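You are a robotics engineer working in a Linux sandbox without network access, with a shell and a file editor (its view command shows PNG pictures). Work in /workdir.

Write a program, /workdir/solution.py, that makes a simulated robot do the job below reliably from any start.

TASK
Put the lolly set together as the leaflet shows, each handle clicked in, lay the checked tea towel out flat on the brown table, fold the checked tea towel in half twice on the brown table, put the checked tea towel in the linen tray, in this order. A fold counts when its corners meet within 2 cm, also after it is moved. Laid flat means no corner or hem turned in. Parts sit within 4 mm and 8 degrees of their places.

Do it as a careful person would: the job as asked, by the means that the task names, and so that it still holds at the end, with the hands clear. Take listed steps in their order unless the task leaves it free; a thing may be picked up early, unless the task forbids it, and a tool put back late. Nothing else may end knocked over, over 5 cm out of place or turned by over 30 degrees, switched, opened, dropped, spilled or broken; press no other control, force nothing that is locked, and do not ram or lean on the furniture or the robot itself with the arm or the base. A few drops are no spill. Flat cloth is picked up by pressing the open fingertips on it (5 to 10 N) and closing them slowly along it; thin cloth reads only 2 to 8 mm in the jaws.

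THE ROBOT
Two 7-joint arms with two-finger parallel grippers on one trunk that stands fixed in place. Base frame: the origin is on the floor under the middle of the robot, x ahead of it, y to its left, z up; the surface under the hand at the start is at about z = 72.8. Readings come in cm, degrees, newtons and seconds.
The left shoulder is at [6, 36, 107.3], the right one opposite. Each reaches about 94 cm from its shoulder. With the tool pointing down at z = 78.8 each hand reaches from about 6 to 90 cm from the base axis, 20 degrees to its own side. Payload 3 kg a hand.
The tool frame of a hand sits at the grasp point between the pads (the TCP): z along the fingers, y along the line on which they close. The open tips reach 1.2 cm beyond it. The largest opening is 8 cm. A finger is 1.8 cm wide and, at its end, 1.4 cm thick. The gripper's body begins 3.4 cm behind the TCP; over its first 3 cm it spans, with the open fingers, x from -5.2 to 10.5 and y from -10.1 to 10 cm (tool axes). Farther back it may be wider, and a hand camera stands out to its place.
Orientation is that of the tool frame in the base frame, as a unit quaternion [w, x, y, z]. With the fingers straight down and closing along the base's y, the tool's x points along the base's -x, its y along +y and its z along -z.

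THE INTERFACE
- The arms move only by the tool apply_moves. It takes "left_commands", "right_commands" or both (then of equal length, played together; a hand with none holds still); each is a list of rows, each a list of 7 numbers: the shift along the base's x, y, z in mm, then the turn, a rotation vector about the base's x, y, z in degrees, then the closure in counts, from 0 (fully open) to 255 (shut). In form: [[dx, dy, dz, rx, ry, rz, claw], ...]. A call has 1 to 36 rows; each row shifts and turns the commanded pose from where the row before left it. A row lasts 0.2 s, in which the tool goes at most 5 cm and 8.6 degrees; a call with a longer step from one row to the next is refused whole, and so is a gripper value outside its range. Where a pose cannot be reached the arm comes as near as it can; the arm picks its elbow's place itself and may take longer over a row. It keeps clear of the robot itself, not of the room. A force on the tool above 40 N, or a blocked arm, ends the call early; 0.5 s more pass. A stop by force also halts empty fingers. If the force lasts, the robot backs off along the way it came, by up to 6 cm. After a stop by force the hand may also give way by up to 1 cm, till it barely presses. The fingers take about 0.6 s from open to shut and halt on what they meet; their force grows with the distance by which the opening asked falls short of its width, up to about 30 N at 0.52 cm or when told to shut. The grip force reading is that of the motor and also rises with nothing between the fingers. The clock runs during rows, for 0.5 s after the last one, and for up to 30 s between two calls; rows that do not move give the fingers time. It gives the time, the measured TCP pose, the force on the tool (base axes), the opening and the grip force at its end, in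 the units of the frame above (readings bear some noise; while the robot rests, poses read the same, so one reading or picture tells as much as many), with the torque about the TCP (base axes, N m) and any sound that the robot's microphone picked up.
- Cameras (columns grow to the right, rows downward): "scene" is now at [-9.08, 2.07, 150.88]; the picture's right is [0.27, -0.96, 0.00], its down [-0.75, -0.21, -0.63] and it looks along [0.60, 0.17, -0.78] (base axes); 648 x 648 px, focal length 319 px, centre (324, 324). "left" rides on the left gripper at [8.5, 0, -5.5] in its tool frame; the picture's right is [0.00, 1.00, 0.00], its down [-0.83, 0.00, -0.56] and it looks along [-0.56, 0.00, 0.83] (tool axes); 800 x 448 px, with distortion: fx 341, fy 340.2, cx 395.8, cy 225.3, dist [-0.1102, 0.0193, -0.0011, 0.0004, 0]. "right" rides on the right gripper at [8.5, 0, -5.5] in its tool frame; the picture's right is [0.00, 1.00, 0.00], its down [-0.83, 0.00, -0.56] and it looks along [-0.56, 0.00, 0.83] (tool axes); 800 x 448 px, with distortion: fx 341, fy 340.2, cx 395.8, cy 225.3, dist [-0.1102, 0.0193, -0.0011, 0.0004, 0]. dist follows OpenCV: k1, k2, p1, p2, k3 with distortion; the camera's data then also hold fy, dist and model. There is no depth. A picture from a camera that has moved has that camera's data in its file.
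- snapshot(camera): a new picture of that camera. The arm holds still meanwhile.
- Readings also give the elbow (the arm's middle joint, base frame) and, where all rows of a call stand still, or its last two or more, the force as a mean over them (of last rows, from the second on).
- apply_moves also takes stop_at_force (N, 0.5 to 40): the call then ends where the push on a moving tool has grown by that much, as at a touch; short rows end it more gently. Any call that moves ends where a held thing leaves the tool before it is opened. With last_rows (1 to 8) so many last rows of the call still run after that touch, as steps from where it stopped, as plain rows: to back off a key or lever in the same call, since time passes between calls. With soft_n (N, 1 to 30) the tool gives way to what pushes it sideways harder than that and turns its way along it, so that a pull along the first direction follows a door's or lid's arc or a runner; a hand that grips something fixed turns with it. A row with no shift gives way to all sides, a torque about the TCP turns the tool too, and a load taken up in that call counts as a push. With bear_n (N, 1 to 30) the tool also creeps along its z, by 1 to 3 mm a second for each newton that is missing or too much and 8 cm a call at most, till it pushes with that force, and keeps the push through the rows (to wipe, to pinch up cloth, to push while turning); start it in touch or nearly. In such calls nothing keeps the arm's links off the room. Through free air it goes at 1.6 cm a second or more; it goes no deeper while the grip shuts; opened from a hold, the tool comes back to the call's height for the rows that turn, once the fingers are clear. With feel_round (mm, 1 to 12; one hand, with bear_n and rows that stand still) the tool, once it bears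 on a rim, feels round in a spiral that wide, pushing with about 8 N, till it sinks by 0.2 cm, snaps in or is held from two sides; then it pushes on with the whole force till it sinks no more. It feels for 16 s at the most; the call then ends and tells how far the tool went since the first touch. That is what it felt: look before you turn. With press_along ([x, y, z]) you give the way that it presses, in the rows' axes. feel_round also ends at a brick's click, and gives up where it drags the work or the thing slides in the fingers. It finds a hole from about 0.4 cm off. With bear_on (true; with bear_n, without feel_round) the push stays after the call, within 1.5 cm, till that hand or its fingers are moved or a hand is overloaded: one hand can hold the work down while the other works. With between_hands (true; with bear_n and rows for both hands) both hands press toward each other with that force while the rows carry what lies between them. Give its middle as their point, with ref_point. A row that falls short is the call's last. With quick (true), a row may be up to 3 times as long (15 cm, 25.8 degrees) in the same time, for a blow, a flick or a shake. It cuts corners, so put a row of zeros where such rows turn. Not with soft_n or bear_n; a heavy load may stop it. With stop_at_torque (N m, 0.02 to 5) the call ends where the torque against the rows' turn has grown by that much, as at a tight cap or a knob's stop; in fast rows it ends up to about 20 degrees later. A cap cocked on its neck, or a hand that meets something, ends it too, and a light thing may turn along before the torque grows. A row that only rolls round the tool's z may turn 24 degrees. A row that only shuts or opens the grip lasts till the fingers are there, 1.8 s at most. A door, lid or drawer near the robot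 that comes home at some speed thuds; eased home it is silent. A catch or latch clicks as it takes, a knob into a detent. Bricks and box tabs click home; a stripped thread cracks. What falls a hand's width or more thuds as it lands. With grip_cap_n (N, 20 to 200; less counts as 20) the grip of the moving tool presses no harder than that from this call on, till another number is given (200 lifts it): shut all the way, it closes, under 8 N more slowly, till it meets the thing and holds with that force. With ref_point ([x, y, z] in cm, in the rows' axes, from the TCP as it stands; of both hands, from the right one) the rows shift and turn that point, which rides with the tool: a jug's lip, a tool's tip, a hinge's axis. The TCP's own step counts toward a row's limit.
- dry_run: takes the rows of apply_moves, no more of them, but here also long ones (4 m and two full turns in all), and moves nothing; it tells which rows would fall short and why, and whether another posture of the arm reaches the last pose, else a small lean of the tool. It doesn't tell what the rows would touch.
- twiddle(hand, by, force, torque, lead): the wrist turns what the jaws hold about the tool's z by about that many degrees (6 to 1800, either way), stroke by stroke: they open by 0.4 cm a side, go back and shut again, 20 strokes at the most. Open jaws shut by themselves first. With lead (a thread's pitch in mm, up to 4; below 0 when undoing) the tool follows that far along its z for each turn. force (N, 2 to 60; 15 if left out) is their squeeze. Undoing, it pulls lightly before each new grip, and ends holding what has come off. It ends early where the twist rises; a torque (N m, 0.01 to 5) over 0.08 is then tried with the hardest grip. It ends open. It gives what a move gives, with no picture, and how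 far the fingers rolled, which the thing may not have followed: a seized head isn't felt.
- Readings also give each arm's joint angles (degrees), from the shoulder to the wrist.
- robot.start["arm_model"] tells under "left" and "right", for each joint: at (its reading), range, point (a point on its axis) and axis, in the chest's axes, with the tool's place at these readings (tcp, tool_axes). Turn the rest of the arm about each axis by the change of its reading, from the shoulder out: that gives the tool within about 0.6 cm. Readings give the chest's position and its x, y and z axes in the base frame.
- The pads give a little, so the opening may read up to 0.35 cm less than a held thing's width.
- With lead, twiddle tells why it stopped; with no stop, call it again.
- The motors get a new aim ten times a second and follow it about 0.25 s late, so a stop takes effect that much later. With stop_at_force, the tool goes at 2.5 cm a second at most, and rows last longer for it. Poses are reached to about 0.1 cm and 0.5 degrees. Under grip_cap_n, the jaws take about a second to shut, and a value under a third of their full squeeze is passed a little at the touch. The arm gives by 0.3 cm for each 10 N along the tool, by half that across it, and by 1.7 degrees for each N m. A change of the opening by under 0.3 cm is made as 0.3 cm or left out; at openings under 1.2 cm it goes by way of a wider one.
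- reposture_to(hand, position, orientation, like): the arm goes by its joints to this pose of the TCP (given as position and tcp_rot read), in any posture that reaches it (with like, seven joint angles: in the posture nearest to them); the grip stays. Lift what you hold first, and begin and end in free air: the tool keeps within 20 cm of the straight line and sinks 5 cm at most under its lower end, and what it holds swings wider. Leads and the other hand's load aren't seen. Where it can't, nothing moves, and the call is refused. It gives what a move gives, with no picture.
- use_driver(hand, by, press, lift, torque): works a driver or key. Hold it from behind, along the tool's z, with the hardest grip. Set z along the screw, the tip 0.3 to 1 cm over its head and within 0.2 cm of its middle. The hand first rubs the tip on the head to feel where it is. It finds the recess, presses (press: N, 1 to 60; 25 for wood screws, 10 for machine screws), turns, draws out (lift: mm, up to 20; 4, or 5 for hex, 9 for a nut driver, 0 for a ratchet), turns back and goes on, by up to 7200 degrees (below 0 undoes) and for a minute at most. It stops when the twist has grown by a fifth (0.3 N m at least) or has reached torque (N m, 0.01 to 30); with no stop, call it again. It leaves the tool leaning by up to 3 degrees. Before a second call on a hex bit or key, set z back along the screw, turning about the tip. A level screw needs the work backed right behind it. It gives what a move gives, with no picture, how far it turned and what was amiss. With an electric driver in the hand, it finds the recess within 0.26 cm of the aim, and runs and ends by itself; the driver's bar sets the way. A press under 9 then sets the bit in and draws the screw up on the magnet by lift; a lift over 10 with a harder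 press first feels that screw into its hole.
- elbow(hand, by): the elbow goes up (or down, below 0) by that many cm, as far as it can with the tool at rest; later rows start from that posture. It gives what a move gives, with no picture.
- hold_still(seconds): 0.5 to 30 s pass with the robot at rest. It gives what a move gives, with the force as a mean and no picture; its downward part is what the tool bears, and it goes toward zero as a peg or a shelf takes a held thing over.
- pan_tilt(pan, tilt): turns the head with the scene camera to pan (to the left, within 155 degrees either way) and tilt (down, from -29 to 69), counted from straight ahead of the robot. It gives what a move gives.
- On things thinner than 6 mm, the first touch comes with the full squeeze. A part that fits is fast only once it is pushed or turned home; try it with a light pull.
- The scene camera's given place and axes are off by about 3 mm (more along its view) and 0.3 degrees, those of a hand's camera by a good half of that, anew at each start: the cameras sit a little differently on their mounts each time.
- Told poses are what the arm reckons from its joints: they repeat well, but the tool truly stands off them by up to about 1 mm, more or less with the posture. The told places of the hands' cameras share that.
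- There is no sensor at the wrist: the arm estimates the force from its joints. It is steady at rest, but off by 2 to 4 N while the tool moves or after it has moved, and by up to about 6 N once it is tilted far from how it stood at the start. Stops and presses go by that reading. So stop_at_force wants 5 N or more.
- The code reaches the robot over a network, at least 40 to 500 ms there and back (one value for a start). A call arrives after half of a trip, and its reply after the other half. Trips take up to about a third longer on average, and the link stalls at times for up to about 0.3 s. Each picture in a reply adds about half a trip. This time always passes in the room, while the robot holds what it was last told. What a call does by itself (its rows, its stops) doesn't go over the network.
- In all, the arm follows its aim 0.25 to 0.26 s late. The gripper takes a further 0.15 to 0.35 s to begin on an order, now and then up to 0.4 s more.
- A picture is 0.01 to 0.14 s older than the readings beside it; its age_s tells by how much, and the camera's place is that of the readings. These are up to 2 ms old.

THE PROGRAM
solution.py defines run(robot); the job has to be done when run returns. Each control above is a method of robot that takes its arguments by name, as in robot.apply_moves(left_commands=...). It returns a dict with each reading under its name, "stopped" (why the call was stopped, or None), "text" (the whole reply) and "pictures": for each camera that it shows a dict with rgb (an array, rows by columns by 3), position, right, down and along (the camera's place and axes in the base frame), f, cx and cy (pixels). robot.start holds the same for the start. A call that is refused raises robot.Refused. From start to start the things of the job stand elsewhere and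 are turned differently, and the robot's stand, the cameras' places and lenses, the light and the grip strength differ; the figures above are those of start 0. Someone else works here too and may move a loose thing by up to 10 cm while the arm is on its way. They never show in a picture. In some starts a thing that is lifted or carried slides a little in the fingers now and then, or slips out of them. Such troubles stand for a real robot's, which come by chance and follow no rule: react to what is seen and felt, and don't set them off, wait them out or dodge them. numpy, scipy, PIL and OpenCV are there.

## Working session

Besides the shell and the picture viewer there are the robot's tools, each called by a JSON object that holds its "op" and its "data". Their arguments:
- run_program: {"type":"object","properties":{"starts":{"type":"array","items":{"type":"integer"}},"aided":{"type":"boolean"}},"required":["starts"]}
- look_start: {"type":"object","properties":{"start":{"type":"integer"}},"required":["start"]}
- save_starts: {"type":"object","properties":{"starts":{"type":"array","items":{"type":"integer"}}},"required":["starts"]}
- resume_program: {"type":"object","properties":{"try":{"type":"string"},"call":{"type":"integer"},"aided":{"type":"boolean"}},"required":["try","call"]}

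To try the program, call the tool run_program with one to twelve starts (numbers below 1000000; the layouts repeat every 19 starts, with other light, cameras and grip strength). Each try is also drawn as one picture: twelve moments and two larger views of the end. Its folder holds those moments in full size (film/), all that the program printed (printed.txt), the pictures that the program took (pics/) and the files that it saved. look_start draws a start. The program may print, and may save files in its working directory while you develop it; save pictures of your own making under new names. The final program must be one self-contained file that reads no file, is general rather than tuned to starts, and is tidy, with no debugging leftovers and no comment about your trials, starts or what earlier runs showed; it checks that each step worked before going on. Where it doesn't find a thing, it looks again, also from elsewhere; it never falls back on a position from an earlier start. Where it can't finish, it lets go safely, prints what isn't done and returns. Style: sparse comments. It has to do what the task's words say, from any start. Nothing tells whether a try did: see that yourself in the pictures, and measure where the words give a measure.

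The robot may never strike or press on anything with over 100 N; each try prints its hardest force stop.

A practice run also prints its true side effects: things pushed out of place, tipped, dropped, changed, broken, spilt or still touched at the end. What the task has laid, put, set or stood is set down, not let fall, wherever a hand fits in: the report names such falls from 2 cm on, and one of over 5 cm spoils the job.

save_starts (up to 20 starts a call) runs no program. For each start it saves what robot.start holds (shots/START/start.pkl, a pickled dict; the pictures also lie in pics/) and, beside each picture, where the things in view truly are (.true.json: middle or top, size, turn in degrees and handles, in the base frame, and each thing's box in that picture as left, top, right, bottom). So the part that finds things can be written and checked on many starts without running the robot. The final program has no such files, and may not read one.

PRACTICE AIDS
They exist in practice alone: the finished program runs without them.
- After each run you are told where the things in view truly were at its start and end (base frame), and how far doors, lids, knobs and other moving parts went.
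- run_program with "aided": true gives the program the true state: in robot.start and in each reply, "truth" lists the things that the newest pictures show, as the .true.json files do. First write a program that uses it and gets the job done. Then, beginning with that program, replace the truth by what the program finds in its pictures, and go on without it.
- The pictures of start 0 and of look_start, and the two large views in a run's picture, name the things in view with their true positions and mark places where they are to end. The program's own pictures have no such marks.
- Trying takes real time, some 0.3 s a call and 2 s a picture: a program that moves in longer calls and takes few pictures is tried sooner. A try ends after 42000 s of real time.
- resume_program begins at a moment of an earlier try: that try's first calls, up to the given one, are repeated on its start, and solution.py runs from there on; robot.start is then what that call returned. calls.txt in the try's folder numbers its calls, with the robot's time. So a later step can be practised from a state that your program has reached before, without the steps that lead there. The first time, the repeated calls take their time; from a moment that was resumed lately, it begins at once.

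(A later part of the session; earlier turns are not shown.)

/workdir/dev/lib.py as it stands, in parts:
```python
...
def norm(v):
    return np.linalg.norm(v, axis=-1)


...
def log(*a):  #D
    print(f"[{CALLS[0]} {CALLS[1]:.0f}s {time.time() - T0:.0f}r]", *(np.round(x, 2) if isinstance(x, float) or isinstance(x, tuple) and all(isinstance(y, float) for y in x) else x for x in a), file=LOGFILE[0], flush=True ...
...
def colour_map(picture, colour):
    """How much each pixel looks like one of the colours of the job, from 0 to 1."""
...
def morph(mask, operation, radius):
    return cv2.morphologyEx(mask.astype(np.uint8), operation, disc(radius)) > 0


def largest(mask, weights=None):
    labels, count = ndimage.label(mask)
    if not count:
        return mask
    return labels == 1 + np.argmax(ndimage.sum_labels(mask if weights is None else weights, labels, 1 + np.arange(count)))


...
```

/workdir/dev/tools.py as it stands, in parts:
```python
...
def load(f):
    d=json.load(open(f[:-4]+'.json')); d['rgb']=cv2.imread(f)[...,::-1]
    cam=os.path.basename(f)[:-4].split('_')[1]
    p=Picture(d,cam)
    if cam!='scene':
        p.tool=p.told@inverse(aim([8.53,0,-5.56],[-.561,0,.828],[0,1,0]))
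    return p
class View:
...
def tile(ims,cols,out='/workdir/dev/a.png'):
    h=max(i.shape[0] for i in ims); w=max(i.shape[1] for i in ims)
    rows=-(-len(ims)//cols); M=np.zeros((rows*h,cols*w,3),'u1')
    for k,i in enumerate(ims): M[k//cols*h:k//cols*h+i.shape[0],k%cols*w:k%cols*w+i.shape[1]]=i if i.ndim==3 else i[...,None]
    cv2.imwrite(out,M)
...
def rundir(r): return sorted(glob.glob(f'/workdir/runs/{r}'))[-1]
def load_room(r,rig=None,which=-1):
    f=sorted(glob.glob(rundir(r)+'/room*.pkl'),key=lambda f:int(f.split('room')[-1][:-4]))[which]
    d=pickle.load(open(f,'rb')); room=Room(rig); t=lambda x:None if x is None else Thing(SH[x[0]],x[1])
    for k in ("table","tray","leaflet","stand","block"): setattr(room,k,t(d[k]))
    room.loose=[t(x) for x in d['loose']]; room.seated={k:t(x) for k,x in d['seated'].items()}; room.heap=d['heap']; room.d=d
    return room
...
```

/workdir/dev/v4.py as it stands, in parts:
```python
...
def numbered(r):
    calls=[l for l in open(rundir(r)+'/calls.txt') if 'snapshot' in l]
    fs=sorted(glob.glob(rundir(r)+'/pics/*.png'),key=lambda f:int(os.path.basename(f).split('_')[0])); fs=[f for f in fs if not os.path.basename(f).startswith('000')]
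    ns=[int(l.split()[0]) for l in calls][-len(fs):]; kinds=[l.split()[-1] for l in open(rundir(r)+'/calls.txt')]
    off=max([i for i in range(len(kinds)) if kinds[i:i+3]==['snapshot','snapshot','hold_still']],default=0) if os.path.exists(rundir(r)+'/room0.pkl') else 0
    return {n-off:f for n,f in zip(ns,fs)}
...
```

```bash
cd /workdir; cat > dev/t15.py <<'E'
import re,sys,glob,numpy as np
def cs(l):
    t=l.split('|')[-1] if '|' in l else l
    return np.array([[float(x) for x in m] for m in re.findall(r'(-?\d+\.\d),(-?\d+\.\d),(-?\d+\.\d)',t)])
for run in sys.argv[1:]:
  for f in sorted(glob.glob(f'/workdir/runs/{run}_start*/log.txt')):
    held=None;taut=0
    for l in open(f):
        if '] flaps' in l:
            c=cs(l); held=list(np.argsort(-c[:,2])[:2]) if len(c)==4 else None; taut=None
        if 'taut' in l and taut is None: taut=float(l.split('taut')[1].split()[0])
        if '] measured' in l and held is not None:
            c=cs(l)
            if len(c)==4 and taut and taut>47.5:
                m=np.array([[float(x) for x in p.split(',')] for p in l.split('measured ')[1].split(' sides')[0].split()])
                la=[float(x) for x in l.split('lacks [')[1].split(']')[0].split()]
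                out=[]
                for k in range(4):
                    i=int(np.argmin(np.linalg.norm(c[:,:2]-m[k],axis=1)))
                    out.append(f"{'far' if k<2 else 'near'} own{i}{'H' if i in held else '-'} d{np.linalg.norm(c[i,:2]-m[k]):4.1f} z{c[i,2]:.1f} l{la[k]:4.1f}")
                print(f.split('/')[-2][:11].ljust(11),l.split()[0].ljust(5),' | '.join(out))
            held=None
E
python3 dev/t15.py 110 111 114
```

```text
111_start22 [400  far own3H d 0.4 z0.0 l 0.3 | far own0- d 3.5 z0.0 l 0.9 | near own1H d12.6 z0.1 l-0.5 | near own2- d 0.8 z1.7 l-0.1
111_start24 [423  far own0H d 0.9 z1.0 l 0.5 | far own3- d 0.8 z0.5 l 0.4 | near own2H d 2.8 z0.6 l-1.7 | near own1- d 0.1 z0.3 l 0.1
111_start24 [622  far own2- d 0.4 z0.3 l 0.3 | far own1H d 0.2 z0.6 l 0.1 | near own0- d 1.0 z2.5 l-2.3 | near own3H d 7.5 z0.1 l-0.1
111_start25 [417  far own2H d 1.8 z0.0 l 0.2 | far own1- d 2.3 z0.0 l 0.4 | near own0H d 1.8 z1.2 l 1.5 | near own3- d 0.4 z0.0 l 0.4
111_start25 [667  far own2H d 2.1 z0.0 l 0.1 | far own1- d 1.9 z0.0 l 0.3 | near own0H d 1.0 z1.3 l-1.1 | near own3- d 0.5 z0.0 l 0.2
111_start31 [418  far own2- d 0.1 z0.0 l 0.2 | far own1H d 0.5 z0.8 l 0.1 | near own0- d 1.7 z2.3 l-2.4 | near own3H d 0.1 z0.0 l 0.1
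111_start32 [453  far own3- d 3.4 z0.0 l 1.6 | far own0H d 0.4 z1.0 l-0.1 | near own1- d 1.1 z0.0 l-0.4 | near own2H d 1.7 z0.0 l-2.0
111_start33 [671  far own0- d 0.2 z0.0 l 0.4 | far own3H d 0.2 z0.5 l 0.1 | near own2- d 0.8 z1.0 l-0.8 | near own1H d 3.6 z0.2 l-0.1
111_start34 [472  far own3H d 0.2 z0.0 l 0.3 | far own0- d 0.1 z0.0 l-0.1 | near own1H d 0.5 z0.0 l-0.1 | near own2- d 1.2 z0.9 l-0.6
111_start48 [646  far own3- d 5.8 z0.2 l-1.3 | far own0H d 0.1 z0.7 l-0.1 | near own1- d 0.2 z0.0 l 0.3 | near own2H d 5.3 z0.0 l 0.6
111_start49 [390  far own2- d 0.2 z0.0 l 0.2 | far own1H d 0.7 z0.0 l 0.4 | near own0- d 1.0 z0.5 l-0.1 | near own3H d 0.4 z0.3 l-0.3
111_start49 [621  far own2H d 0.1 z0.3 l 0.2 | far own1- d 3.4 z0.0 l 1.9 | near own0H d 0.6 z0.9 l-0.8 | near own3- d 0.4 z0.0 l 0.3
114_start20 [533  far own0- d 0.5 z0.8 l 0.0 | far own3H d 1.5 z0.1 l 1.1 | near own2- d 1.0 z0.1 l-0.1 | near own1H d 2.0 z1.4 l 0.9
114_start20 [750  far own2H d 0.6 z0.1 l 0.5 | far own1- d 3.1 z1.0 l 1.3 | near own0H d 1.2 z0.7 l-1.2 | near own3- d 0.9 z0.1 l 0.3
114_start21 [554  far own2H d 0.4 z0.1 l 0.4 | far own1- d 0.8 z1.2 l 0.4 | near own0H d 1.5 z2.0 l 0.1 | near own3- d 2.4 z0.1 l 0.7
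114_start23 [404  far own2- d 0.2 z0.2 l 0.1 | far own1H d 0.2 z0.0 l 0.3 | near own0- d 1.7 z0.6 l-1.6 | near own3H d 1.3 z0.0 l 0.2
114_start23 [588  far own2H d 0.3 z0.1 l 0.2 | far own1- d 0.3 z0.0 l-0.1 | near own0H d 0.9 z0.0 l-1.0 | near own3- d 1.5 z0.0 l 0.5
114_start23 [782  far own2H d 0.4 z0.5 l-0.0 | far own1- d 5.5 z0.0 l 2.9 | near own0H d 0.3 z0.0 l 0.6 | near own3- d 0.2 z0.0 l 0.1
114_start25 [459  far own2H d 0.1 z0.0 l 0.2 | far own1- d 2.9 z0.0 l 0.8 | near own0H d 5.8 z0.6 l 1.0 | near own3- d 0.3 z0.3 l 0.0
114_start25 [775  far own3- d 0.2 z0.0 l 0.3 | far own0H d 0.4 z0.0 l 0.5 | near own1- d 0.6 z1.4 l-0.3 | near own2H d 1.6 z1.7 l-2.2
114_start26 [732  far own3- d 1.3 z1.4 l 0.7 | far own0H d 0.8 z0.1 l 0.8 | near own1- d 0.6 z1.2 l-0.6 | near own2H d 1.7 z0.4 l-1.9
114_start27 [550  far own0- d 1.6 z1.5 l 0.9 | far own3H d 0.5 z1.2 l 0.1 | near own2- d 0.2 z0.5 l 0.0 | near own1H d 0.4 z0.1 l-0.1
114_start32 [415  far own2H d 0.1 z0.8 l-0.0 | far own1- d 0.8 z-0.0 l 0.7 | near own0H d 7.7 z0.5 l-0.9 | near own3- d 0.2 z-0.0 l-0.3
114_start32 [546  far own0- d 0.4 z0.6 l 0.2 | far own3H d 2.9 z-0.0 l 1.1 | near own2- d 0.9 z0.9 l-0.6 | near own1H d 0.8 z0.9 l-0.5
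114_start32 [714  far own3H d 0.6 z1.1 l 0.3 | far own0- d 0.3 z-0.0 l 0.3 | near own1H d 2.3 z1.2 l 1.4 | near own2- d 0.9 z1.3 l-1.3
114_start32 [963  far own2H d 0.8 z1.5 l 0.3 | far own1- d 1.2 z-0.0 l 1.1 | near own0H d 2.4 z-0.0 l-0.9 | near own3- d 1.5 z-0.0 l-1.9
114_start37 [738  far own1H d 2.5 z2.3 l 1.1 | far own2- d 0.3 z0.1 l 0.4 | near own3H d 0.7 z0.4 l-0.0 | near own0- d 0.9 z2.0 l 0.0
114_start38 [439  far own2H d 4.4 z0.1 l 1.1 | far own1- d 0.1 z0.6 l-0.0 | near own0H d 1.0 z0.2 l 0.5 | near own3- d 0.3 z0.1 l 0.3
114_start38 [584  far own1H d 0.6 z0.1 l 0.4 | far own2- d 0.5 z0.1 l 0.7 | near own3- d12.7 z0.1 l 0.5 | near own0H d 0.0 z0.6 l-0.1
114_start38 [781  far own3- d 1.2 z1.2 l 0.2 | far own0H d 0.5 z0.8 l 0.3 | near own1- d 0.4 z0.1 l 0.1 | near own2H d 3.1 z2.2 l-0.0
114_start47 [364  far own3H d 0.3 z0.0 l 0.4 | far own0- d 0.1 z0.0 l 0.4 | near own1H d 0.6 z0.0 l-0.1 | near own2- d 1.1 z0.0 l-1.0
114_start47 [561  far own1- d 4.8 z0.0 l 0.3 | far own2H d 0.2 z0.0 l-0.1 | near own3- d 0.7 z0.0 l 0.1 | near own0H d 1.7 z2.3 l-2.4
114_start47 [711  far own3H d 0.7 z0.0 l 0.7 | far own0- d 0.4 z0.4 l 0.5 | near own1H d 3.3 z0.0 l-0.1 | near own2- d 0.1 z0.1 l 0.0
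```

```bash
cd /workdir/dev; cat v4.py; for r in 114_start20 114_start23 114_start25 114_start47 111_start22 111_start32 111_start49; do echo $r; grep -E "EDGE|STRIPPED|SHEET" ../runs/$r/log.txt | awk '/EDGE/{p=1} /STRIPPED/{print; next} p{print} /SHEET/{p=0}' | sed 's/SHEET.*|/SHEET/; s/tcp.*//' | cut -c1-120; done
```

```text
# v4.py cols size pattern run[:i,j].. : the last picture taken at or before each matching log line
from v3 import *
def numbered(r):
    calls=[l for l in open(rundir(r)+'/calls.txt') if 'snapshot' in l]
    fs=sorted(glob.glob(rundir(r)+'/pics/*.png'),key=lambda f:int(os.path.basename(f).split('_')[0])); fs=[f for f in fs if not os.path.basename(f).startswith('000')]
    ns=[int(l.split()[0]) for l in calls][-len(fs):]; kinds=[l.split()[-1] for l in open(rundir(r)+'/calls.txt')]
    off=max([i for i in range(len(kinds)) if kinds[i:i+3]==['snapshot','snapshot','hold_still']],default=0) if os.path.exists(rundir(r)+'/room0.pkl') else 0
    return {n-off:f for n,f in zip(ns,fs)}
if __name__=='__main__':
  ims=[]; W=int(sys.argv[2])
  for r in sys.argv[4:]:
    r,*sel=r.split(':'); room=load_room(r); num=numbered(r)
    L=[l for l in open(rundir(r)+'/log.txt') if re.search(sys.argv[3],l)]
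    if sel and sel[0]: L=L[slice(*map(int,sel[0].split('-')))] if '-' in sel[0][1:] else [L[int(i)] for i in sel[0].split(',') if int(i)<len(L)]
    for l in L:
        n=int(l[1:].split()[0]); p=load(num[max(k for k in num if k<=n)])
        if p.camera=='scene':
            m=colour_map(p,'check')>.5; m=largest(morph(m,cv2.MORPH_CLOSE,5)); P=p.on_plane(np.argwhere(m)[:,::-1],np.array([0,0,room.z]),Z); c=(P.min(0)+P.max(0))/2
            im=top(p,c,64,48,k=W/64,z=room.z+.2,yaw=bearing(room.table.pose[:3,0])) if np.ptp(P,axis=0).max()<75 else around(p,c,260,195,W/260).im
        else:
            box=[int(v) for v in sel[1].split(',')] if len(sel)>1 else (100,0,597,448); im=View(p,box,W/box[2]).im
        cv2.putText(im,os.path.basename(rundir(r))[9:]+' c%d '%n+l.split('] ',1)[1][:22],(4,14),0,.45,(0,255,255)); ims.append(im)
  tile(ims,int(sys.argv[1]))
114_start20
[386 807s 1665r] STRIPPED 13.4,-20.0,9.1 -9.5,-30.3,0.1 -16.0,20.4,1.6 12.1,21.5,9.1 0.76 
[389 812s 1693r] EDGE 23.4,-19.8,36.0 24.9,-22.1,7.6 21.7,20.4,3.2 22.1,21.4,36.0 0.13 
[395 827s 1734r] SHEET -19.5,-19.2,0.4 11.2,-23.1,0.1 15.3,23.1,0.1 -20.2,21.8,0.2 0.87 
[517 1150s 2679r] STRIPPED -18.3,24.9,0.1 11.7,24.8,9.1 12.1,-24.3,8.9 -15.5,-25.5,1.5 0.89 
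[520 1156s 2701r] EDGE 17.5,24.6,3.0 21.7,24.8,36.0 22.1,-24.3,35.8 23.6,-25.5,4.6 0.15 
[527 1173s 2740r] SHEET 13.9,26.7,0.8 -18.5,24.0,1.4 -19.6,-23.9,0.1 14.6,-24.6,0.1 0.95 
[735 1726s 4233r] STRIPPED 11.1,-25.0,9.6 -14.2,-23.9,0.1 -15.6,25.3,1.4 12.1,24.3,10.6 0.84 
[738 1731s 4255r] EDGE 21.3,-25.1,36.4 22.6,-23.2,5.4 23.5,25.9,4.2 22.1,24.2,37.4 0.13 
[744 1746s 4289r] SHEET -20.9,-24.5,0.7 11.7,-23.0,1.0 13.9,26.5,0.1 -20.2,25.4,0.1 0.96 
114_start23
[389 902s 1739r] STRIPPED 8.9,-25.4,9.0 -14.9,-26.9,0.0 -17.0,24.8,0.0 9.6,24.6,9.1 0.8 
[392 908s 1766r] EDGE 21.1,-25.3,35.8 20.4,-24.7,5.2 24.2,26.3,5.8 21.8,24.6,36.7 0.13 
[398 924s 1806r] SHEET -19.7,-25.8,0.6 13.9,-25.5,0.0 13.7,26.3,0.2 -19.7,24.3,0.0 0.95 
[573 1409s 3181r] STRIPPED 9.0,-25.3,8.9 -11.6,-28.1,0.0 -15.4,22.8,0.0 10.2,24.1,9.0 0.74 
[576 1415s 3200r] EDGE 21.2,-25.2,35.8 22.8,-26.6,9.3 25.9,24.5,7.3 22.2,24.0,36.9 0.12 
[582 1431s 3232r] SHEET -20.5,-25.5,0.0 11.2,-27.6,0.0 13.8,24.1,0.1 -19.5,24.5,0.0 0.97 
[736 1869s 4464r] STRIPPED 8.3,-25.9,10.0 -3.6,-19.6,0.0 -17.1,23.4,0.0 10.1,24.1,9.6 0.75 
[739 1875s 4484r] EDGE 20.5,-26.1,36.9 23.7,-26.3,8.8 21.3,24.4,5.8 22.0,24.1,37.4 0.12 
[745 1891s 4516r] SHEET -22.0,-24.4,0.7 9.0,-26.7,0.0 14.6,23.7,1.0 -20.1,24.5,0.6 0.94 
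[866 2227s 5266r] STRIPPED -15.4,25.9,0.4 12.1,19.2,9.7 8.2,-23.3,10.5 -7.3,-18.2,0.0 0.72 
[869 2233s 5283r] EDGE 20.5,22.4,5.8 23.6,19.2,38.4 20.2,-23.4,37.3 22.1,-23.7,8.7 0.12 
[875 2249s 5309r] SHEET 9.8,22.3,0.0 -17.3,18.8,0.0 -21.4,-23.3,1.0 8.0,-23.9,0.0 0.87 
114_start25
[444 938s 2208r] STRIPPED 12.3,-22.2,7.5 -5.9,-29.7,0.8 -15.9,20.8,0.3 11.5,24.9,9.9 0.71 
[447 944s 2230r] EDGE 23.0,-22.0,35.5 27.4,-28.5,13.9 21.8,20.1,3.7 21.7,24.8,36.8 0.14 
[453 959s 2277r] SHEET -18.6,-21.8,0.6 6.6,-25.4,0.0 13.8,21.5,0.0 -21.3,24.9,0.3 0.9 
[665 1501s 3618r] STRIPPED -14.6,25.3,0.7 11.7,23.9,8.9 11.4,-24.2,11.7 -13.0,-26.2,0.0 0.8 
[668 1506s 3639r] EDGE 22.0,23.8,6.2 21.9,24.0,36.5 19.9,-24.5,38.6 20.9,-25.5,8.8 0.11 
[759 1737s 4399r] STRIPPED -14.9,-23.7,0.1 11.7,-24.6,10.9 10.5,25.7,9.8 -11.6,27.2,0.7 0.79 
[762 1742s 4417r] EDGE 20.3,-25.0,5.8 21.0,-24.8,38.2 20.6,25.7,36.7 23.5,25.3,6.1 0.11 
[769 1759s 4452r] SHEET 13.1,-26.7,0.0 -21.6,-24.4,1.4 -20.2,26.0,1.7 13.3,24.9,0.0 0.94 
114_start47
[349 747s 1517r] STRIPPED -7.3,-27.9,0.0 13.6,-24.7,8.9 13.4,25.0,9.1 -11.3,23.6,0.2 0.75 
[352 753s 1543r] EDGE 20.8,-27.8,11.6 21.7,-24.8,36.2 21.7,25.0,36.2 24.8,22.6,5.8 0.14 
[358 767s 1590r] SHEET 9.7,-28.8,0.0 -17.5,-24.9,0.0 -19.1,24.8,0.0 15.4,22.6,0.0 0.87 
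[546 1238s 3019r] STRIPPED 12.1,24.8,12.9 -8.8,27.8,0.0 -12.5,-23.1,0.3 14.2,-23.6,9.0 0.76 
[549 1244s 3035r] EDGE 19.4,24.9,39.6 16.8,23.6,8.8 21.9,-23.1,4.9 22.3,-23.7,36.3 0.1 
[555 1258s 3067r] SHEET -21.0,24.9,2.3 5.4,24.0,0.0 14.8,-25.0,0.0 -19.9,-23.9,0.0 0.88 
[696 1628s 4078r] STRIPPED -7.9,-28.1,0.1 14.9,-23.3,8.9 13.6,24.8,9.1 -11.0,22.2,1.9 0.74 
[699 1633s 4096r] EDGE 22.3,-27.8,9.3 23.0,-23.4,36.4 21.8,24.7,36.2 22.9,21.6,5.6 0.12 
[705 1648s 4129r] SHEET 10.2,-29.0,0.4 -17.6,-23.8,0.0 -19.2,24.9,0.1 15.5,22.2,0.0 0.95 
[980 2332s 5959r] STRIPPED 13.2,25.2,10.8 -9.9,26.6,0.0 -12.0,-24.6,0.4 14.1,-24.3,9.0 0.79 
[983 2338s 5982r] EDGE 21.0,25.2,37.9 25.4,26.4,8.3 21.7,-24.3,5.7 22.1,-24.3,36.3 0.13 
111_start22
[385 947s 1980r] EDGE 19.2,-23.7,22.8 24.8,-21.8,32.4 21.6,24.0,38.6 24.8,16.9,8.6 0.18 
[394 967s 2032r] SHEET -4.1,-28.2,0.0 -10.6,-20.6,0.1 -20.5,24.0,1.7 13.0,16.9,0.0 0.72 
111_start32
[439 969s 2274r] EDGE 24.7,-20.8,6.7 21.3,-24.7,38.0 21.5,24.9,35.1 25.9,27.7,18.2 0.14 
[447 984s 2321r] SHEET 15.1,-21.4,1.0 -18.2,-24.8,0.0 -18.1,24.8,0.0 2.4,25.1,0.0 0.78 
111_start49
[376 928s 1526r] EDGE 21.3,-25.1,37.2 19.6,-25.8,5.3 21.4,25.2,3.6 21.2,25.1,37.1 0.12 
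[384 946s 1568r] SHEET -19.5,-24.1,0.5 15.7,-25.0,0.0 15.1,26.6,0.0 -20.2,25.2,0.3 0.97 
[607 1562s 3607r] EDGE 21.3,-24.9,37.4 20.4,-22.4,6.6 19.3,26.0,5.6 21.9,25.3,34.9 0.14 
[615 1580s 3655r] SHEET -19.2,-24.3,0.9 13.4,-22.1,0.0 15.3,27.3,0.3 -19.0,25.7,0.0 0.97 
```

```bash
cd /workdir/dev; cat > v9.py <<'E'
from v4 import *
ims=[]
for r in sys.argv[2:]:
    r,sel=r.split(':'); room=load_room(r); num=numbered(r)
    L=[l for l in open(rundir(r)+'/log.txt')]
    E=[i for i,l in enumerate(L) if '] EDGE' in l]
    for s in sel.split(','):
        i=E[int(s)]
        pick=lambda pat,rng: next(L[j] for j in rng if pat in L[j])
        for l in (pick('] flaps',range(i,0,-1)),pick('] STRIPPED',range(i,0,-1)),L[i],pick('SHEET',range(i,len(L)))):
            n=int(l[1:].split()[0]); p=load(num[max(k for k in num if k<=n)])
            m=colour_map(p,'check')>.5; m=largest(morph(m,cv2.MORPH_CLOSE,5)); P=np.argwhere(m)[:,::-1]; c=(P.min(0)+P.max(0))//2
            w=int(max(np.ptp(P[:,0])+20,(np.ptp(P[:,1])+16)*4/3)); W=int(sys.argv[1])
            im=cv2.resize(View(p,(int(c[0]-w/2),int(c[1]-w*3/8),w,w*3//4),W/w).im,(W,W*3//4))
            cv2.putText(im,r+' c%d '%n+l.split('] ',1)[1][:9],(4,14),0,.45,(0,255,255)); ims.append(im)
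tile(ims,4)
E
python3 v9.py 440 114_start20:2 114_start23:2 114_start25:0 114_start47:1
```

```text
(no output)
```

View /workdir/dev/a.png

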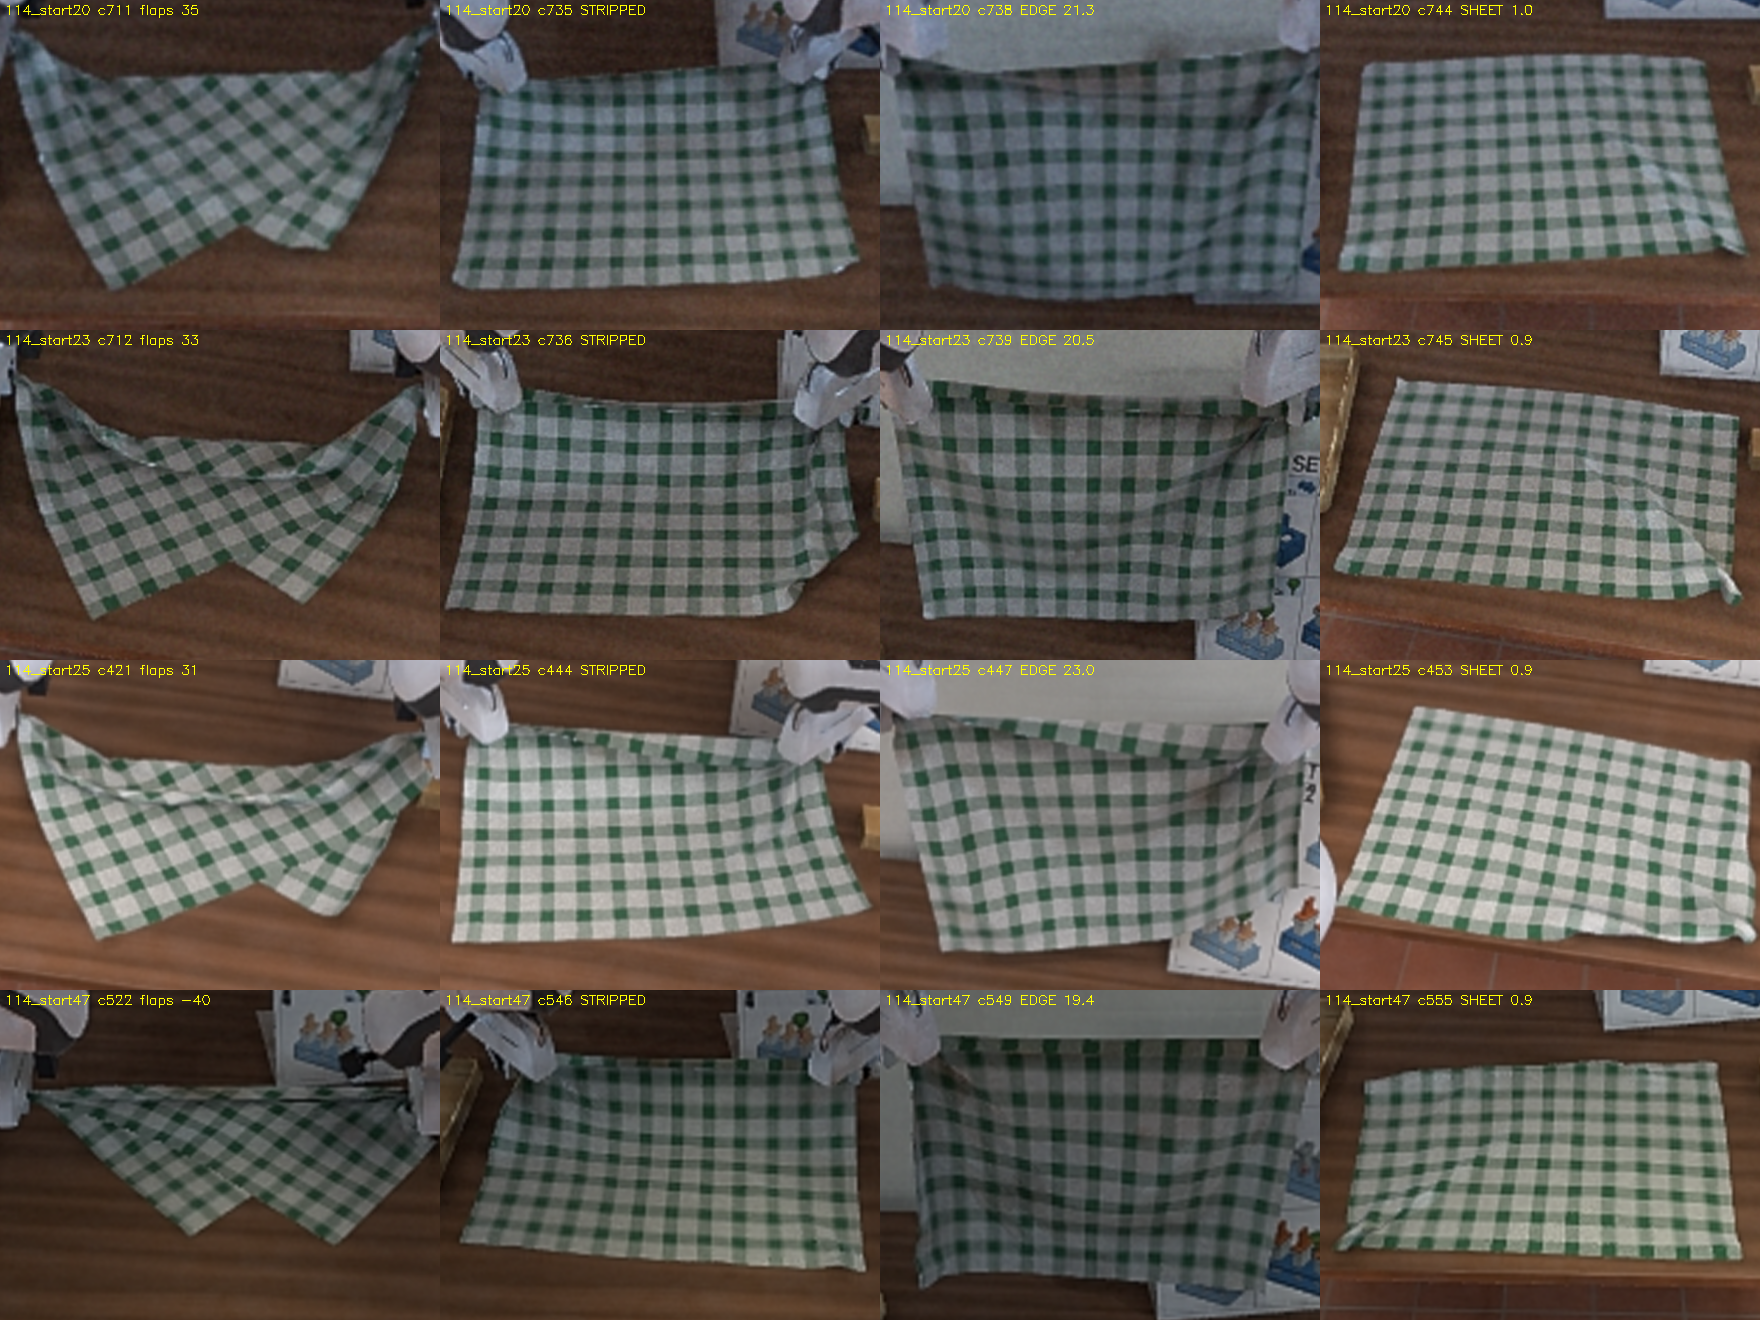

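```bash
cd /workdir; grep -l "IRON -1" runs/*/log.txt | tr '\n' ' '; for f in $(grep -l "IRON -1" runs/*/log.txt | tail -4); do echo; echo $f; grep -E "IRON|measured|MISSED|TROUBLE|NO TOUCH" $f | sed 's/measured.*sides/sides/; s/|.*//' | cut -c1-110 | head -24; done; for k in 1 2 3 4 5 6 7; do echo y$k; head -c 300 dev/y$k.py | head -3; done
```

```text
runs/111_start25/log.txt runs/111_start31/log.txt runs/111_start32/log.txt runs/111_start33/log.txt runs/111_start48/log.txt runs/111_start49/log.txt 
runs/111_start32/log.txt
[380 823s 1736r] TROUBLE a corner of the towel is not where it should be -6.8,-23.2,0.0 14.2,-27.8,0.0 -15.3,7
[453 1000s 2337r] sides [51.39 33.75 49.13 20.12] lacks [ 1.55 -0.1  -0.41 -2.05] 
[453 1000s 2337r] IRON 1
[484 1077s 2587r] sides [52.14 34.81 51.67 34.47] lacks [ 1.3  -0.07  0.23  0.68] 
[484 1077s 2587r] IRON -1
[514 1147s 2863r] sides [51.72 35.13 51.54 35.34] lacks [ 1.41 -0.   -0.16  0.73] 
[514 1147s 2863r] IRON -1
[544 1216s 3155r] sides [51.81 35.51 51.41 35.33] lacks [1.4  0.   1.4  0.68] 
[544 1216s 3155r] IRON 1
[574 1292s 3430r] sides [51.24 35.19 51.52 35.6 ] lacks [ 1.25 -0.25  0.8   0.71] 
[574 1292s 3430r] IRON -1
[604 1360s 3679r] sides [51.73 34.75 51.22 35.01] lacks [ 1.3  -0.14  0.03  0.73] 
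[604 1360s 3679r] IRON -1
[634 1430s 3896r] sides [51.69 35.93 48.66 35.44] lacks [1.55 0.   2.06 0.15] 
[635 1430s 3897r] TROUBLE the towel does not come to lie flat 16.4,-25.0,0.6 -16.2,-21.2,0.0 -18.5,26.5,0.0 15

runs/111_start33/log.txt
[32 63s 96r] TROUBLE a move was stopped: stopped in row 4 (right hand): the held thing left the tool; the comm
[199 400s 523r] TROUBLE a move was stopped: stopped in row 4 (right hand): the held thing left the tool; the c
[256 515s 677r] TROUBLE a handle has to be put down where there is more room
[469 1053s 2015r] sides [49.14 35.11 38.9  30.31] lacks [ 0.12  0.56 -0.84  0.35] 
[469 1053s 2015r] IRON 1
[501 1136s 2227r] sides [50.12 34.24 50.87 35.  ] lacks [ 0.07  1.06 -0.12  0.81] 
[501 1136s 2227r] IRON -1
[531 1212s 2446r] sides [51.21 35.51 50.11 35.35] lacks [0.54 0.77 0.81 0.04] 
[531 1212s 2447r] IRON 1
[561 1292s 2751r] sides [51.42 34.98 51.04 34.69] lacks [0.11 0.55 0.84 0.55] 
[583 1378s 3050r] sides [36.33 25.26 36.7  25.61] lacks [ 0.48 -0.44  0.59  0.85] 
[584 1378s 3051r] TROUBLE the first fold is askew 12.8,-17.2,0.4 -18.4,-0.2,0.2 -19.0,2.2,0.5 10.5,-17.2,0.3 0
[671 1606s 3988r] sides [51.93 34.85 49.17 27.4 ] lacks [ 0.36  0.15 -0.75 -0.13] 
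[671 1606s 3988r] IRON -1
[703 1686s 4151r] sides [51.61 35.24 50.67 34.41] lacks [ 0.4   0.13 -0.45  2.42] 
[703 1686s 4152r] IRON 1

runs/111_start48/log.txt
[41 90s 130r] TROUBLE a move was stopped: stopped in row 10 (left hand): the held thing left the tool; the com
[144 324s 434r] TROUBLE a move was stopped: stopped in row 17 (left hand): the held thing left the tool; the c
[164 367s 471r] TROUBLE a mould has to be put down where there is more room
[293 655s 852r] TROUBLE a handle has to be put down where there is more room
[371 858s 1120r] TROUBLE a move was stopped: stopped in row 6 (right hand): the held thing left the tool; the 
[402 929s 1205r] TROUBLE a move was stopped: stopped in row 10 (left hand): the held thing left the tool; the 
[557 1360s 2262r] IRON 1
[586 1447s 2531r] IRON -1
[615 1527s 2845r] IRON 1
[646 1616s 3223r] sides [44.07 35.53 44.98 30.53] lacks [-1.26 -0.09  0.27  0.63] 
[646 1616s 3223r] IRON -1
[678 1701s 3550r] sides [49.67 32.09 47.19 34.51] lacks [1.94 0.13 0.38 1.31] 
[678 1701s 3550r] IRON 1
[709 1790s 3831r] sides [52.61 35.12 47.68 32.46] lacks [0.31 0.25 0.8  0.49] 
[709 1790s 3832r] IRON 1
[738 1876s 4057r] sides [51.37 35.24 48.26 34.84] lacks [0.55 0.07 0.69 1.13] 
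[739 1876s 4058r] TROUBLE the towel does not come to lie flat 17.6,-26.3,0.4 -17.4,-23.6,0.0 -14.7,19.2,0.0 19

runs/111_start49/log.txt
[390 963s 1582r] sides [51.33 34.87 49.43 35.1 ] lacks [ 0.16  0.42 -0.13 -0.28] 
[390 963s 1582r] IRON 1
[420 1049s 1819r] sides [52.15 31.35 51.31 35.59] lacks [-0.01 -0.09  0.18  0.23] 
[420 1049s 1820r] IRON -1
[450 1129s 2030r] sides [52.32 31.55 51.09 35.17] lacks [ 0.03 -0.22  0.55  0.42] 
[450 1129s 2030r] IRON 1
[460 1157s 2097r] MISSED
[472 1190s 2151r] sides [51.65 34.94 51.38 35.42] lacks [-0.12  2.23  0.29  0.39] 
[472 1190s 2151r] IRON -1
[502 1270s 2360r] sides [48.37 35.2  51.31 34.05] lacks [ 0.26 -0.11  0.26  0.67] 
[502 1270s 2360r] IRON -1
[532 1350s 2663r] sides [51.8  31.85 51.28 33.76] lacks [ 0.23 -0.22  0.12  0.52] 
[532 1350s 2664r] IRON 1
[542 1379s 2772r] MISSED
[554 1411s 2847r] sides [51.96 35.26 51.53 34.49] lacks [0.17 2.37 0.23 0.58] 
[555 1411s 2848r] TROUBLE the towel does not come to lie flat -16.9,-26.6,0.0 15.4,-21.4,0.0 15.0,27.6,0.0 -19
[621 1597s 3671r] sides [51.87 34.46 49.99 34.29] lacks [ 0.21  1.88 -0.84  0.27] 
[621 1597s 3671r] IRON -1
[652 1679s 3917r] sides [51.65 31.82 51.32 35.54] lacks [-0.   -0.2   0.04  0.28] 
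[652 1679s 3918r] IRON 1
[683 1767s 4106r] sides [50.17 31.15 51.67 34.51] lacks [-0.98 -0.06  0.56  0.48] 
[683 1767s 4106r] IRON -1
y1
def experiment(room,rig):
    S=Flattening(room); room.tray=Thing(TRAY_WALLS,room.tray.pose); rig.asked.update(left=0.0,right=0.0)
    def st(tag):
y2
def experiment(room,rig):
    S=Flattening(room); room.tray=Thing(TRAY_WALLS,room.tray.pose); rig.asked.update(left=0.0,right=0.0)
    rig.move_both({h: shifted(rig.pose(h), 7*S.way(1,0)) for h in HANDS}, speed=0.8, settle=1, smooth=2, bear_n=3, press_along=[0,0,-1])
y3
def experiment(room,rig):
    F=Flattening(room); room.tray=Thing(TRAY_WALLS,room.tray.pose); room.rim=room.rim_site()
    def corners(cam="scene"):
y4
def iron2(self, mid, w, high=8, mode="far", tilt=0, more=1.5, backs=0):
    rig, back, fwd = self.rig, -self.way(1, 0), self.way(1, 0)
    far = midway(*self.corners[:2])[:3, :3]
y5
def iron3(self, ang, dx, dy, w, heel=0, mover=0, slack=0.3, opened=6.0, low=0.6):
    rig, back, fwd = self.rig, -self.way(1, 0), self.way(1, 0)
    far = midway(*self.corners[:2])[:3, :3]
y6
RIMS={'101_start3': [35.9, 3.9, 72.3, 10.5], '106_start1': [39.9, -3.9, 73.1, -9.0], '106_start17': [35.8, 18.2, 73.0, 8.2], '106_start18': [39.4, -4.5, 73.2, -10.5], '106_start19': [32.2, 5.0, 72.3, 9.7], '106_start2': [35.5, 0.5, 73.2, 1.5], '106_start28': [26.1, -0.1, 72.4, -0.8], '106_start29': y7
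def experiment(room,rig):
    S=Folding(room); room.tray=Thing(TRAY_WALLS,room.tray.pose); room.rim=room.rim_site()
    def corners():
```

```bash
cd /workdir; ls old runs/111_start32; f=$(ls runs/111_start32/*.py 2>/dev/null | head -1); [ -n "$f" ] && awk '/    def iron/{p=1} p&&/^class |    def presses|    def crease/{exit} p' $f | head -50; grep -ln "def iron" old/*/*.py
```

```text
old:
30_cloth.py
32_towel.py
33_flat_098.py
33_flat_099.py
33_flat_106.py
34_fold.py
34_fold_mid.py
36_stow.py
src_105
src_113

runs/111_start32:
calls.txt
film
film.png
log.txt
notes.pkl
pics
printed.txt
room23.pkl
room274.pkl
room289.pkl
room291.pkl
solution.py
    def iron(self, corners, side):
        """Hangs the towel from two ridges in a long hem, draws it onto the site and spreads the ridges out again."""
        rig, grips, across = self.rig, self.hem_grips(corners, side), self.way(0, -1)
        log("IRON", side)  #D
        if not self.pinch_sides(grips, unit(grips["right"][0] - grips["left"][0])):
            return
        if side > 0:
            end = self.near + SHORT - NIP
            lift, lay = ((0, 16), (self.edge + 6, 33), (self.edge - 3, 36)), ((self.edge - 3, 22), (self.edge + 14, 10))
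        else:
            end = max(self.near, self.edge + 0.5) + NIP
            lift, lay = ((-3, 22), (18, SHORT + 2), (22, SHORT)), ((14, SHORT - 6),)
        self.carry(self.hem(side, self.apart / 2 - 0.2, *lift), speed=2.5, smooth=4, settle=5)
        half = self.tauten(LONG - 2 * RIDGE - 1)
        true(self, f"HUNG")  #D
        self.carry(self.hem(side, half, *lay, (end - 4 * side, 4), (end, 1)), speed=2.2, smooth=3)
        choices = {h: self.stances(h, self.at(end, SIDE[h] * half), self.way(-side, 0), 0.0, frame(-3.5 * SIDE[h] * across)) for h in HANDS}
        _, plan = self.together({h: [s for s in choices[h] if s.turn == self.held[h]] for h in HANDS})
        if not plan:
            log("NO TOUCHDOWN")  #D
            self.release(HANDS)
            return
        rig.move_both({h: shifted(heeled(s.tool, SIDE[h] * across), 0.9 * Z) for h, s in plan.items()}, speed=1.0, turn=5.0)
        for hand in HANDS:
            rig.probe(hand, shifted(rig.pose(hand), -1.5 * Z), 0.16, 6)
        true(self, f"DOWN {np.array([rig.place(h)[2] - s.tool[2, 3] for h, s in plan.items()])} {[round(angle_between(s.tool[:3, 2], -Z)) for s in plan.values()]}")  #D
        self.held.clear()
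        self.work_on_cloth(HANDS, RIDGE + 1, across)
        self.lift_off()


old/src_105/33_flat.py
old/src_113/33_flat.py
```

```bash
cd /workdir/dev; cat t14.py; echo ----; cat t12.py | head -40; echo ---; cat v3.py | head -40; sed -n 1,200p ../src/10_vision.py | grep -n "def \|class "
```

```text
# per spread: far corners after laying, all corners after the first iron (lack/true displacement/z)
import re,glob,sys,numpy as np
P=lambda s,n:np.array([[float(v) for v in t.split(',')] for t in re.findall(r'(?<![\(\d,.-])'+','.join([r'-?\d+\.\d']*n)+r'(?![,\d\)])',s)])
for f in sorted(glob.glob(f'/workdir/runs/{sys.argv[1]}_start*/log.txt')):
    op=None; seq=''; out=[]
    for l in open(f):
        w=l.split('] ')[1].split() if '] ' in l else ['']
        if not w: continue
        if w[0]=='pinch' and w[2]=='w': seq+=w[1][0]
        if w[0]=='taut': t=float(w[1])
        if w[0]=='EDGE': op='L'; out and print(*out); out=[f[23:-8],l.split()[0][1:],seq[-4:].rjust(4),'t%.0f'%t]; seq=''
        if w[0]=='TROUBLE': seq=''; op=None
        if w[0]=='IRON': op={'L':'I','l':'I'}.get(op)
        if w[0] in('WIPE','up'): op=None
        if w[0]=='measured' and op in('L','I'):
            M=P(l.split('sides')[0],2); T=P(l.split('|')[1].split('tcp')[0],3)
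            v=np.array([float(v) for v in re.findall(r'-?\d+\.\d*',l.split('sides')[1].split('|')[0])])
            if len(T)<4: continue
            T=T[[np.argmin(np.linalg.norm(T[:,:2]-m,axis=1)) for m in M]]; n=2 if op=='L' else 4
            out+=[op,'%.1f'%v[0],' '.join('%.1f/%.1f/%.1f'%(a,np.linalg.norm(t[:2]-m),t[2]) for a,t,m in zip(v[4:4+n],T,M)).replace('0.','.')]; op=op.lower()
    out and print(*out)
----
# t12.py fromrun: extents of the half at its very corners against the truth
import sys; A=sys.argv[1:]; sys.argv=['x']
from v4 import *
np.set_printoptions(precision=1,suppress=True,linewidth=200,sign=' ',floatmode='fixed')
ims=[]
for f in sorted(glob.glob('/workdir/runs/*_start*/log.txt')):
    if int(f[14:17])<int(A[0]): continue
    r=f[14:-8]; m=None
    for l in open(f):
        if 'measured' in l: m=l
        if 'FOLD1' in l and m and int(l[1:].split()[0])-int(m[1:].split()[0])<3:
            n=int(m[1:].split()[0]); num=numbered(r); room=load_room(r)
            ps=[p for p in (load(num[k]) for k in num if n-7<=k<=n) if p.camera!='scene']
            room.rig=type("R",(),dict(arms={h:Arm(room.d["start"],h) for h in HANDS},mounts=room.d["mounts"])); site=room.towel_site()
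            room.hidden=lambda p:shadow(p,hiders(p,room.things(room.tray)),3)
            C=apply(site,[[*map(float,t.split(',')),0] for t in m.split('measured ')[1].split()[:4]]); E=C.copy()
            for p in ps:
                o=Outline(room,p,0.4)
                for k in np.argsort(norm(C-p.eye))[:2]:
                    ways=[unit(C[(k+s)%4]-C[k]) for s in (1,-1)]
                    E[k]=C[k]-sum(o.reach(C[k],w)*w for w in ways)
                    if k>1:
                        im=top(p,C[k]+3*sum(ways),12,12,k=200/12,z=room.z+.3,yaw=bearing(C[3]-C[0])); cv2.putText(im,f'{r[:3]}/{r[9:]} k{k}',(4,14),0,.5,(0,255,255)); ims.append(im)
            print(r,sides_of(C)-[SHORT,LONG/2]*2,sides_of(E)-[SHORT,LONG/2]*2,'diag %.1f'%(norm(E[0]-E[2])-norm(E[1]-E[3])),np.array([float(v) for v in m.split('lacks [')[1].split(']')[0].split()])[2:],re.findall(r'\d\d:(\d\.\d)',l))
tile(ims,8)
---
# v3.py run cols k [maxn]: rectified top views after each lay
from tools import *
import re
def top(p,c,w=72,h=56,k=8,z=None,yaw=0):
    u,v=np.meshgrid(np.arange(int(w*k)),np.arange(int(h*k)))
    L=np.stack([h/2-v/k,w/2-u/k,0*u],-1)@rot(Z,yaw).T
    P=L+[c[0],c[1],z]
    px=p.project(P).astype('f4')
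    return cv2.remap(p.rgb[...,::-1].copy(),px[...,0],px[...,1],cv2.INTER_CUBIC)
if __name__=='__main__':
  ims=[]
  for r in sys.argv[3:]:
    r,*sel=r.split(':'); room=load_room(r+'*'); k=float(sys.argv[2])
    calls=[l for l in open(rundir(r+'*')+'/calls.txt') if 'snapshot' in l]
    fs=sorted(glob.glob(rundir(r+'*')+'/pics/*.png'),key=lambda f:int(os.path.basename(f).split('_')[0])); fs=[f for f in fs if not os.path.basename(f).startswith('000')]
    num={int(re.findall(r'\d+',l)[0]):f for l,f in zip(calls,fs)}
    L=[l for l in open(rundir(r+'*')+'/log.txt') if 'SHEET' in l and float(l.split('SHEET')[1].split()[0])>.6]
    if sel: L=[L[int(i)] for i in sel[0].split(',') if int(i)<len(L)]
    for l in L:
        n=int(l[1:].split()[0]); p=load(num[n])
        m=colour_map(p,'check')>.5; m=largest(morph(m,cv2.MORPH_CLOSE,5)); P=p.on_plane(np.argwhere(m)[:,::-1],np.array([0,0,room.z]),Z); c=(P.min(0)+P.max(0))/2
        im=top(p,c,62,46,k=k,z=room.z+.2,yaw=bearing(room.table.pose[:3,0])); cv2.putText(im,r[4:]+' c%d '%n+os.path.basename(num[n])[:4],(4,14),0,.45,(0,255,255)); ims.append(im)
  tile(ims,int(sys.argv[1]))
3:def ramp(value, off, on):
7:def tints(rgb):
14:def brownness(a, b):
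18:def backdrop(rgb):
30:def background(picture):
40:def colour_map(picture, colour):
67:class Hull:
70:    def __init__(self, corners):
79:    def distance(self, points):
83:    def entry(self, eye, points, grow):
91:    def outline(self, eye, spacing):
103:def box(low, high):
107:def taper(*levels):
112:def turned(*levels):
117:class Shape:
118:    def __init__(self, name, colour, hulls, rests=(), grain=0.6):
133:    def resting(self, R):
136:    def distance(self, points):
140:class Thing:
141:    def __init__(self, shape, pose, leaning=False):
145:    def middle(self):
149:    def skin(self):
153:    def lowest(self):
156:    def distance(self, points):
159:    def entry(self, eye, points, grow):
163:    def outline(self, picture, spacing=4.0):
172:    def draw(self, picture, canvas, value=1):
```

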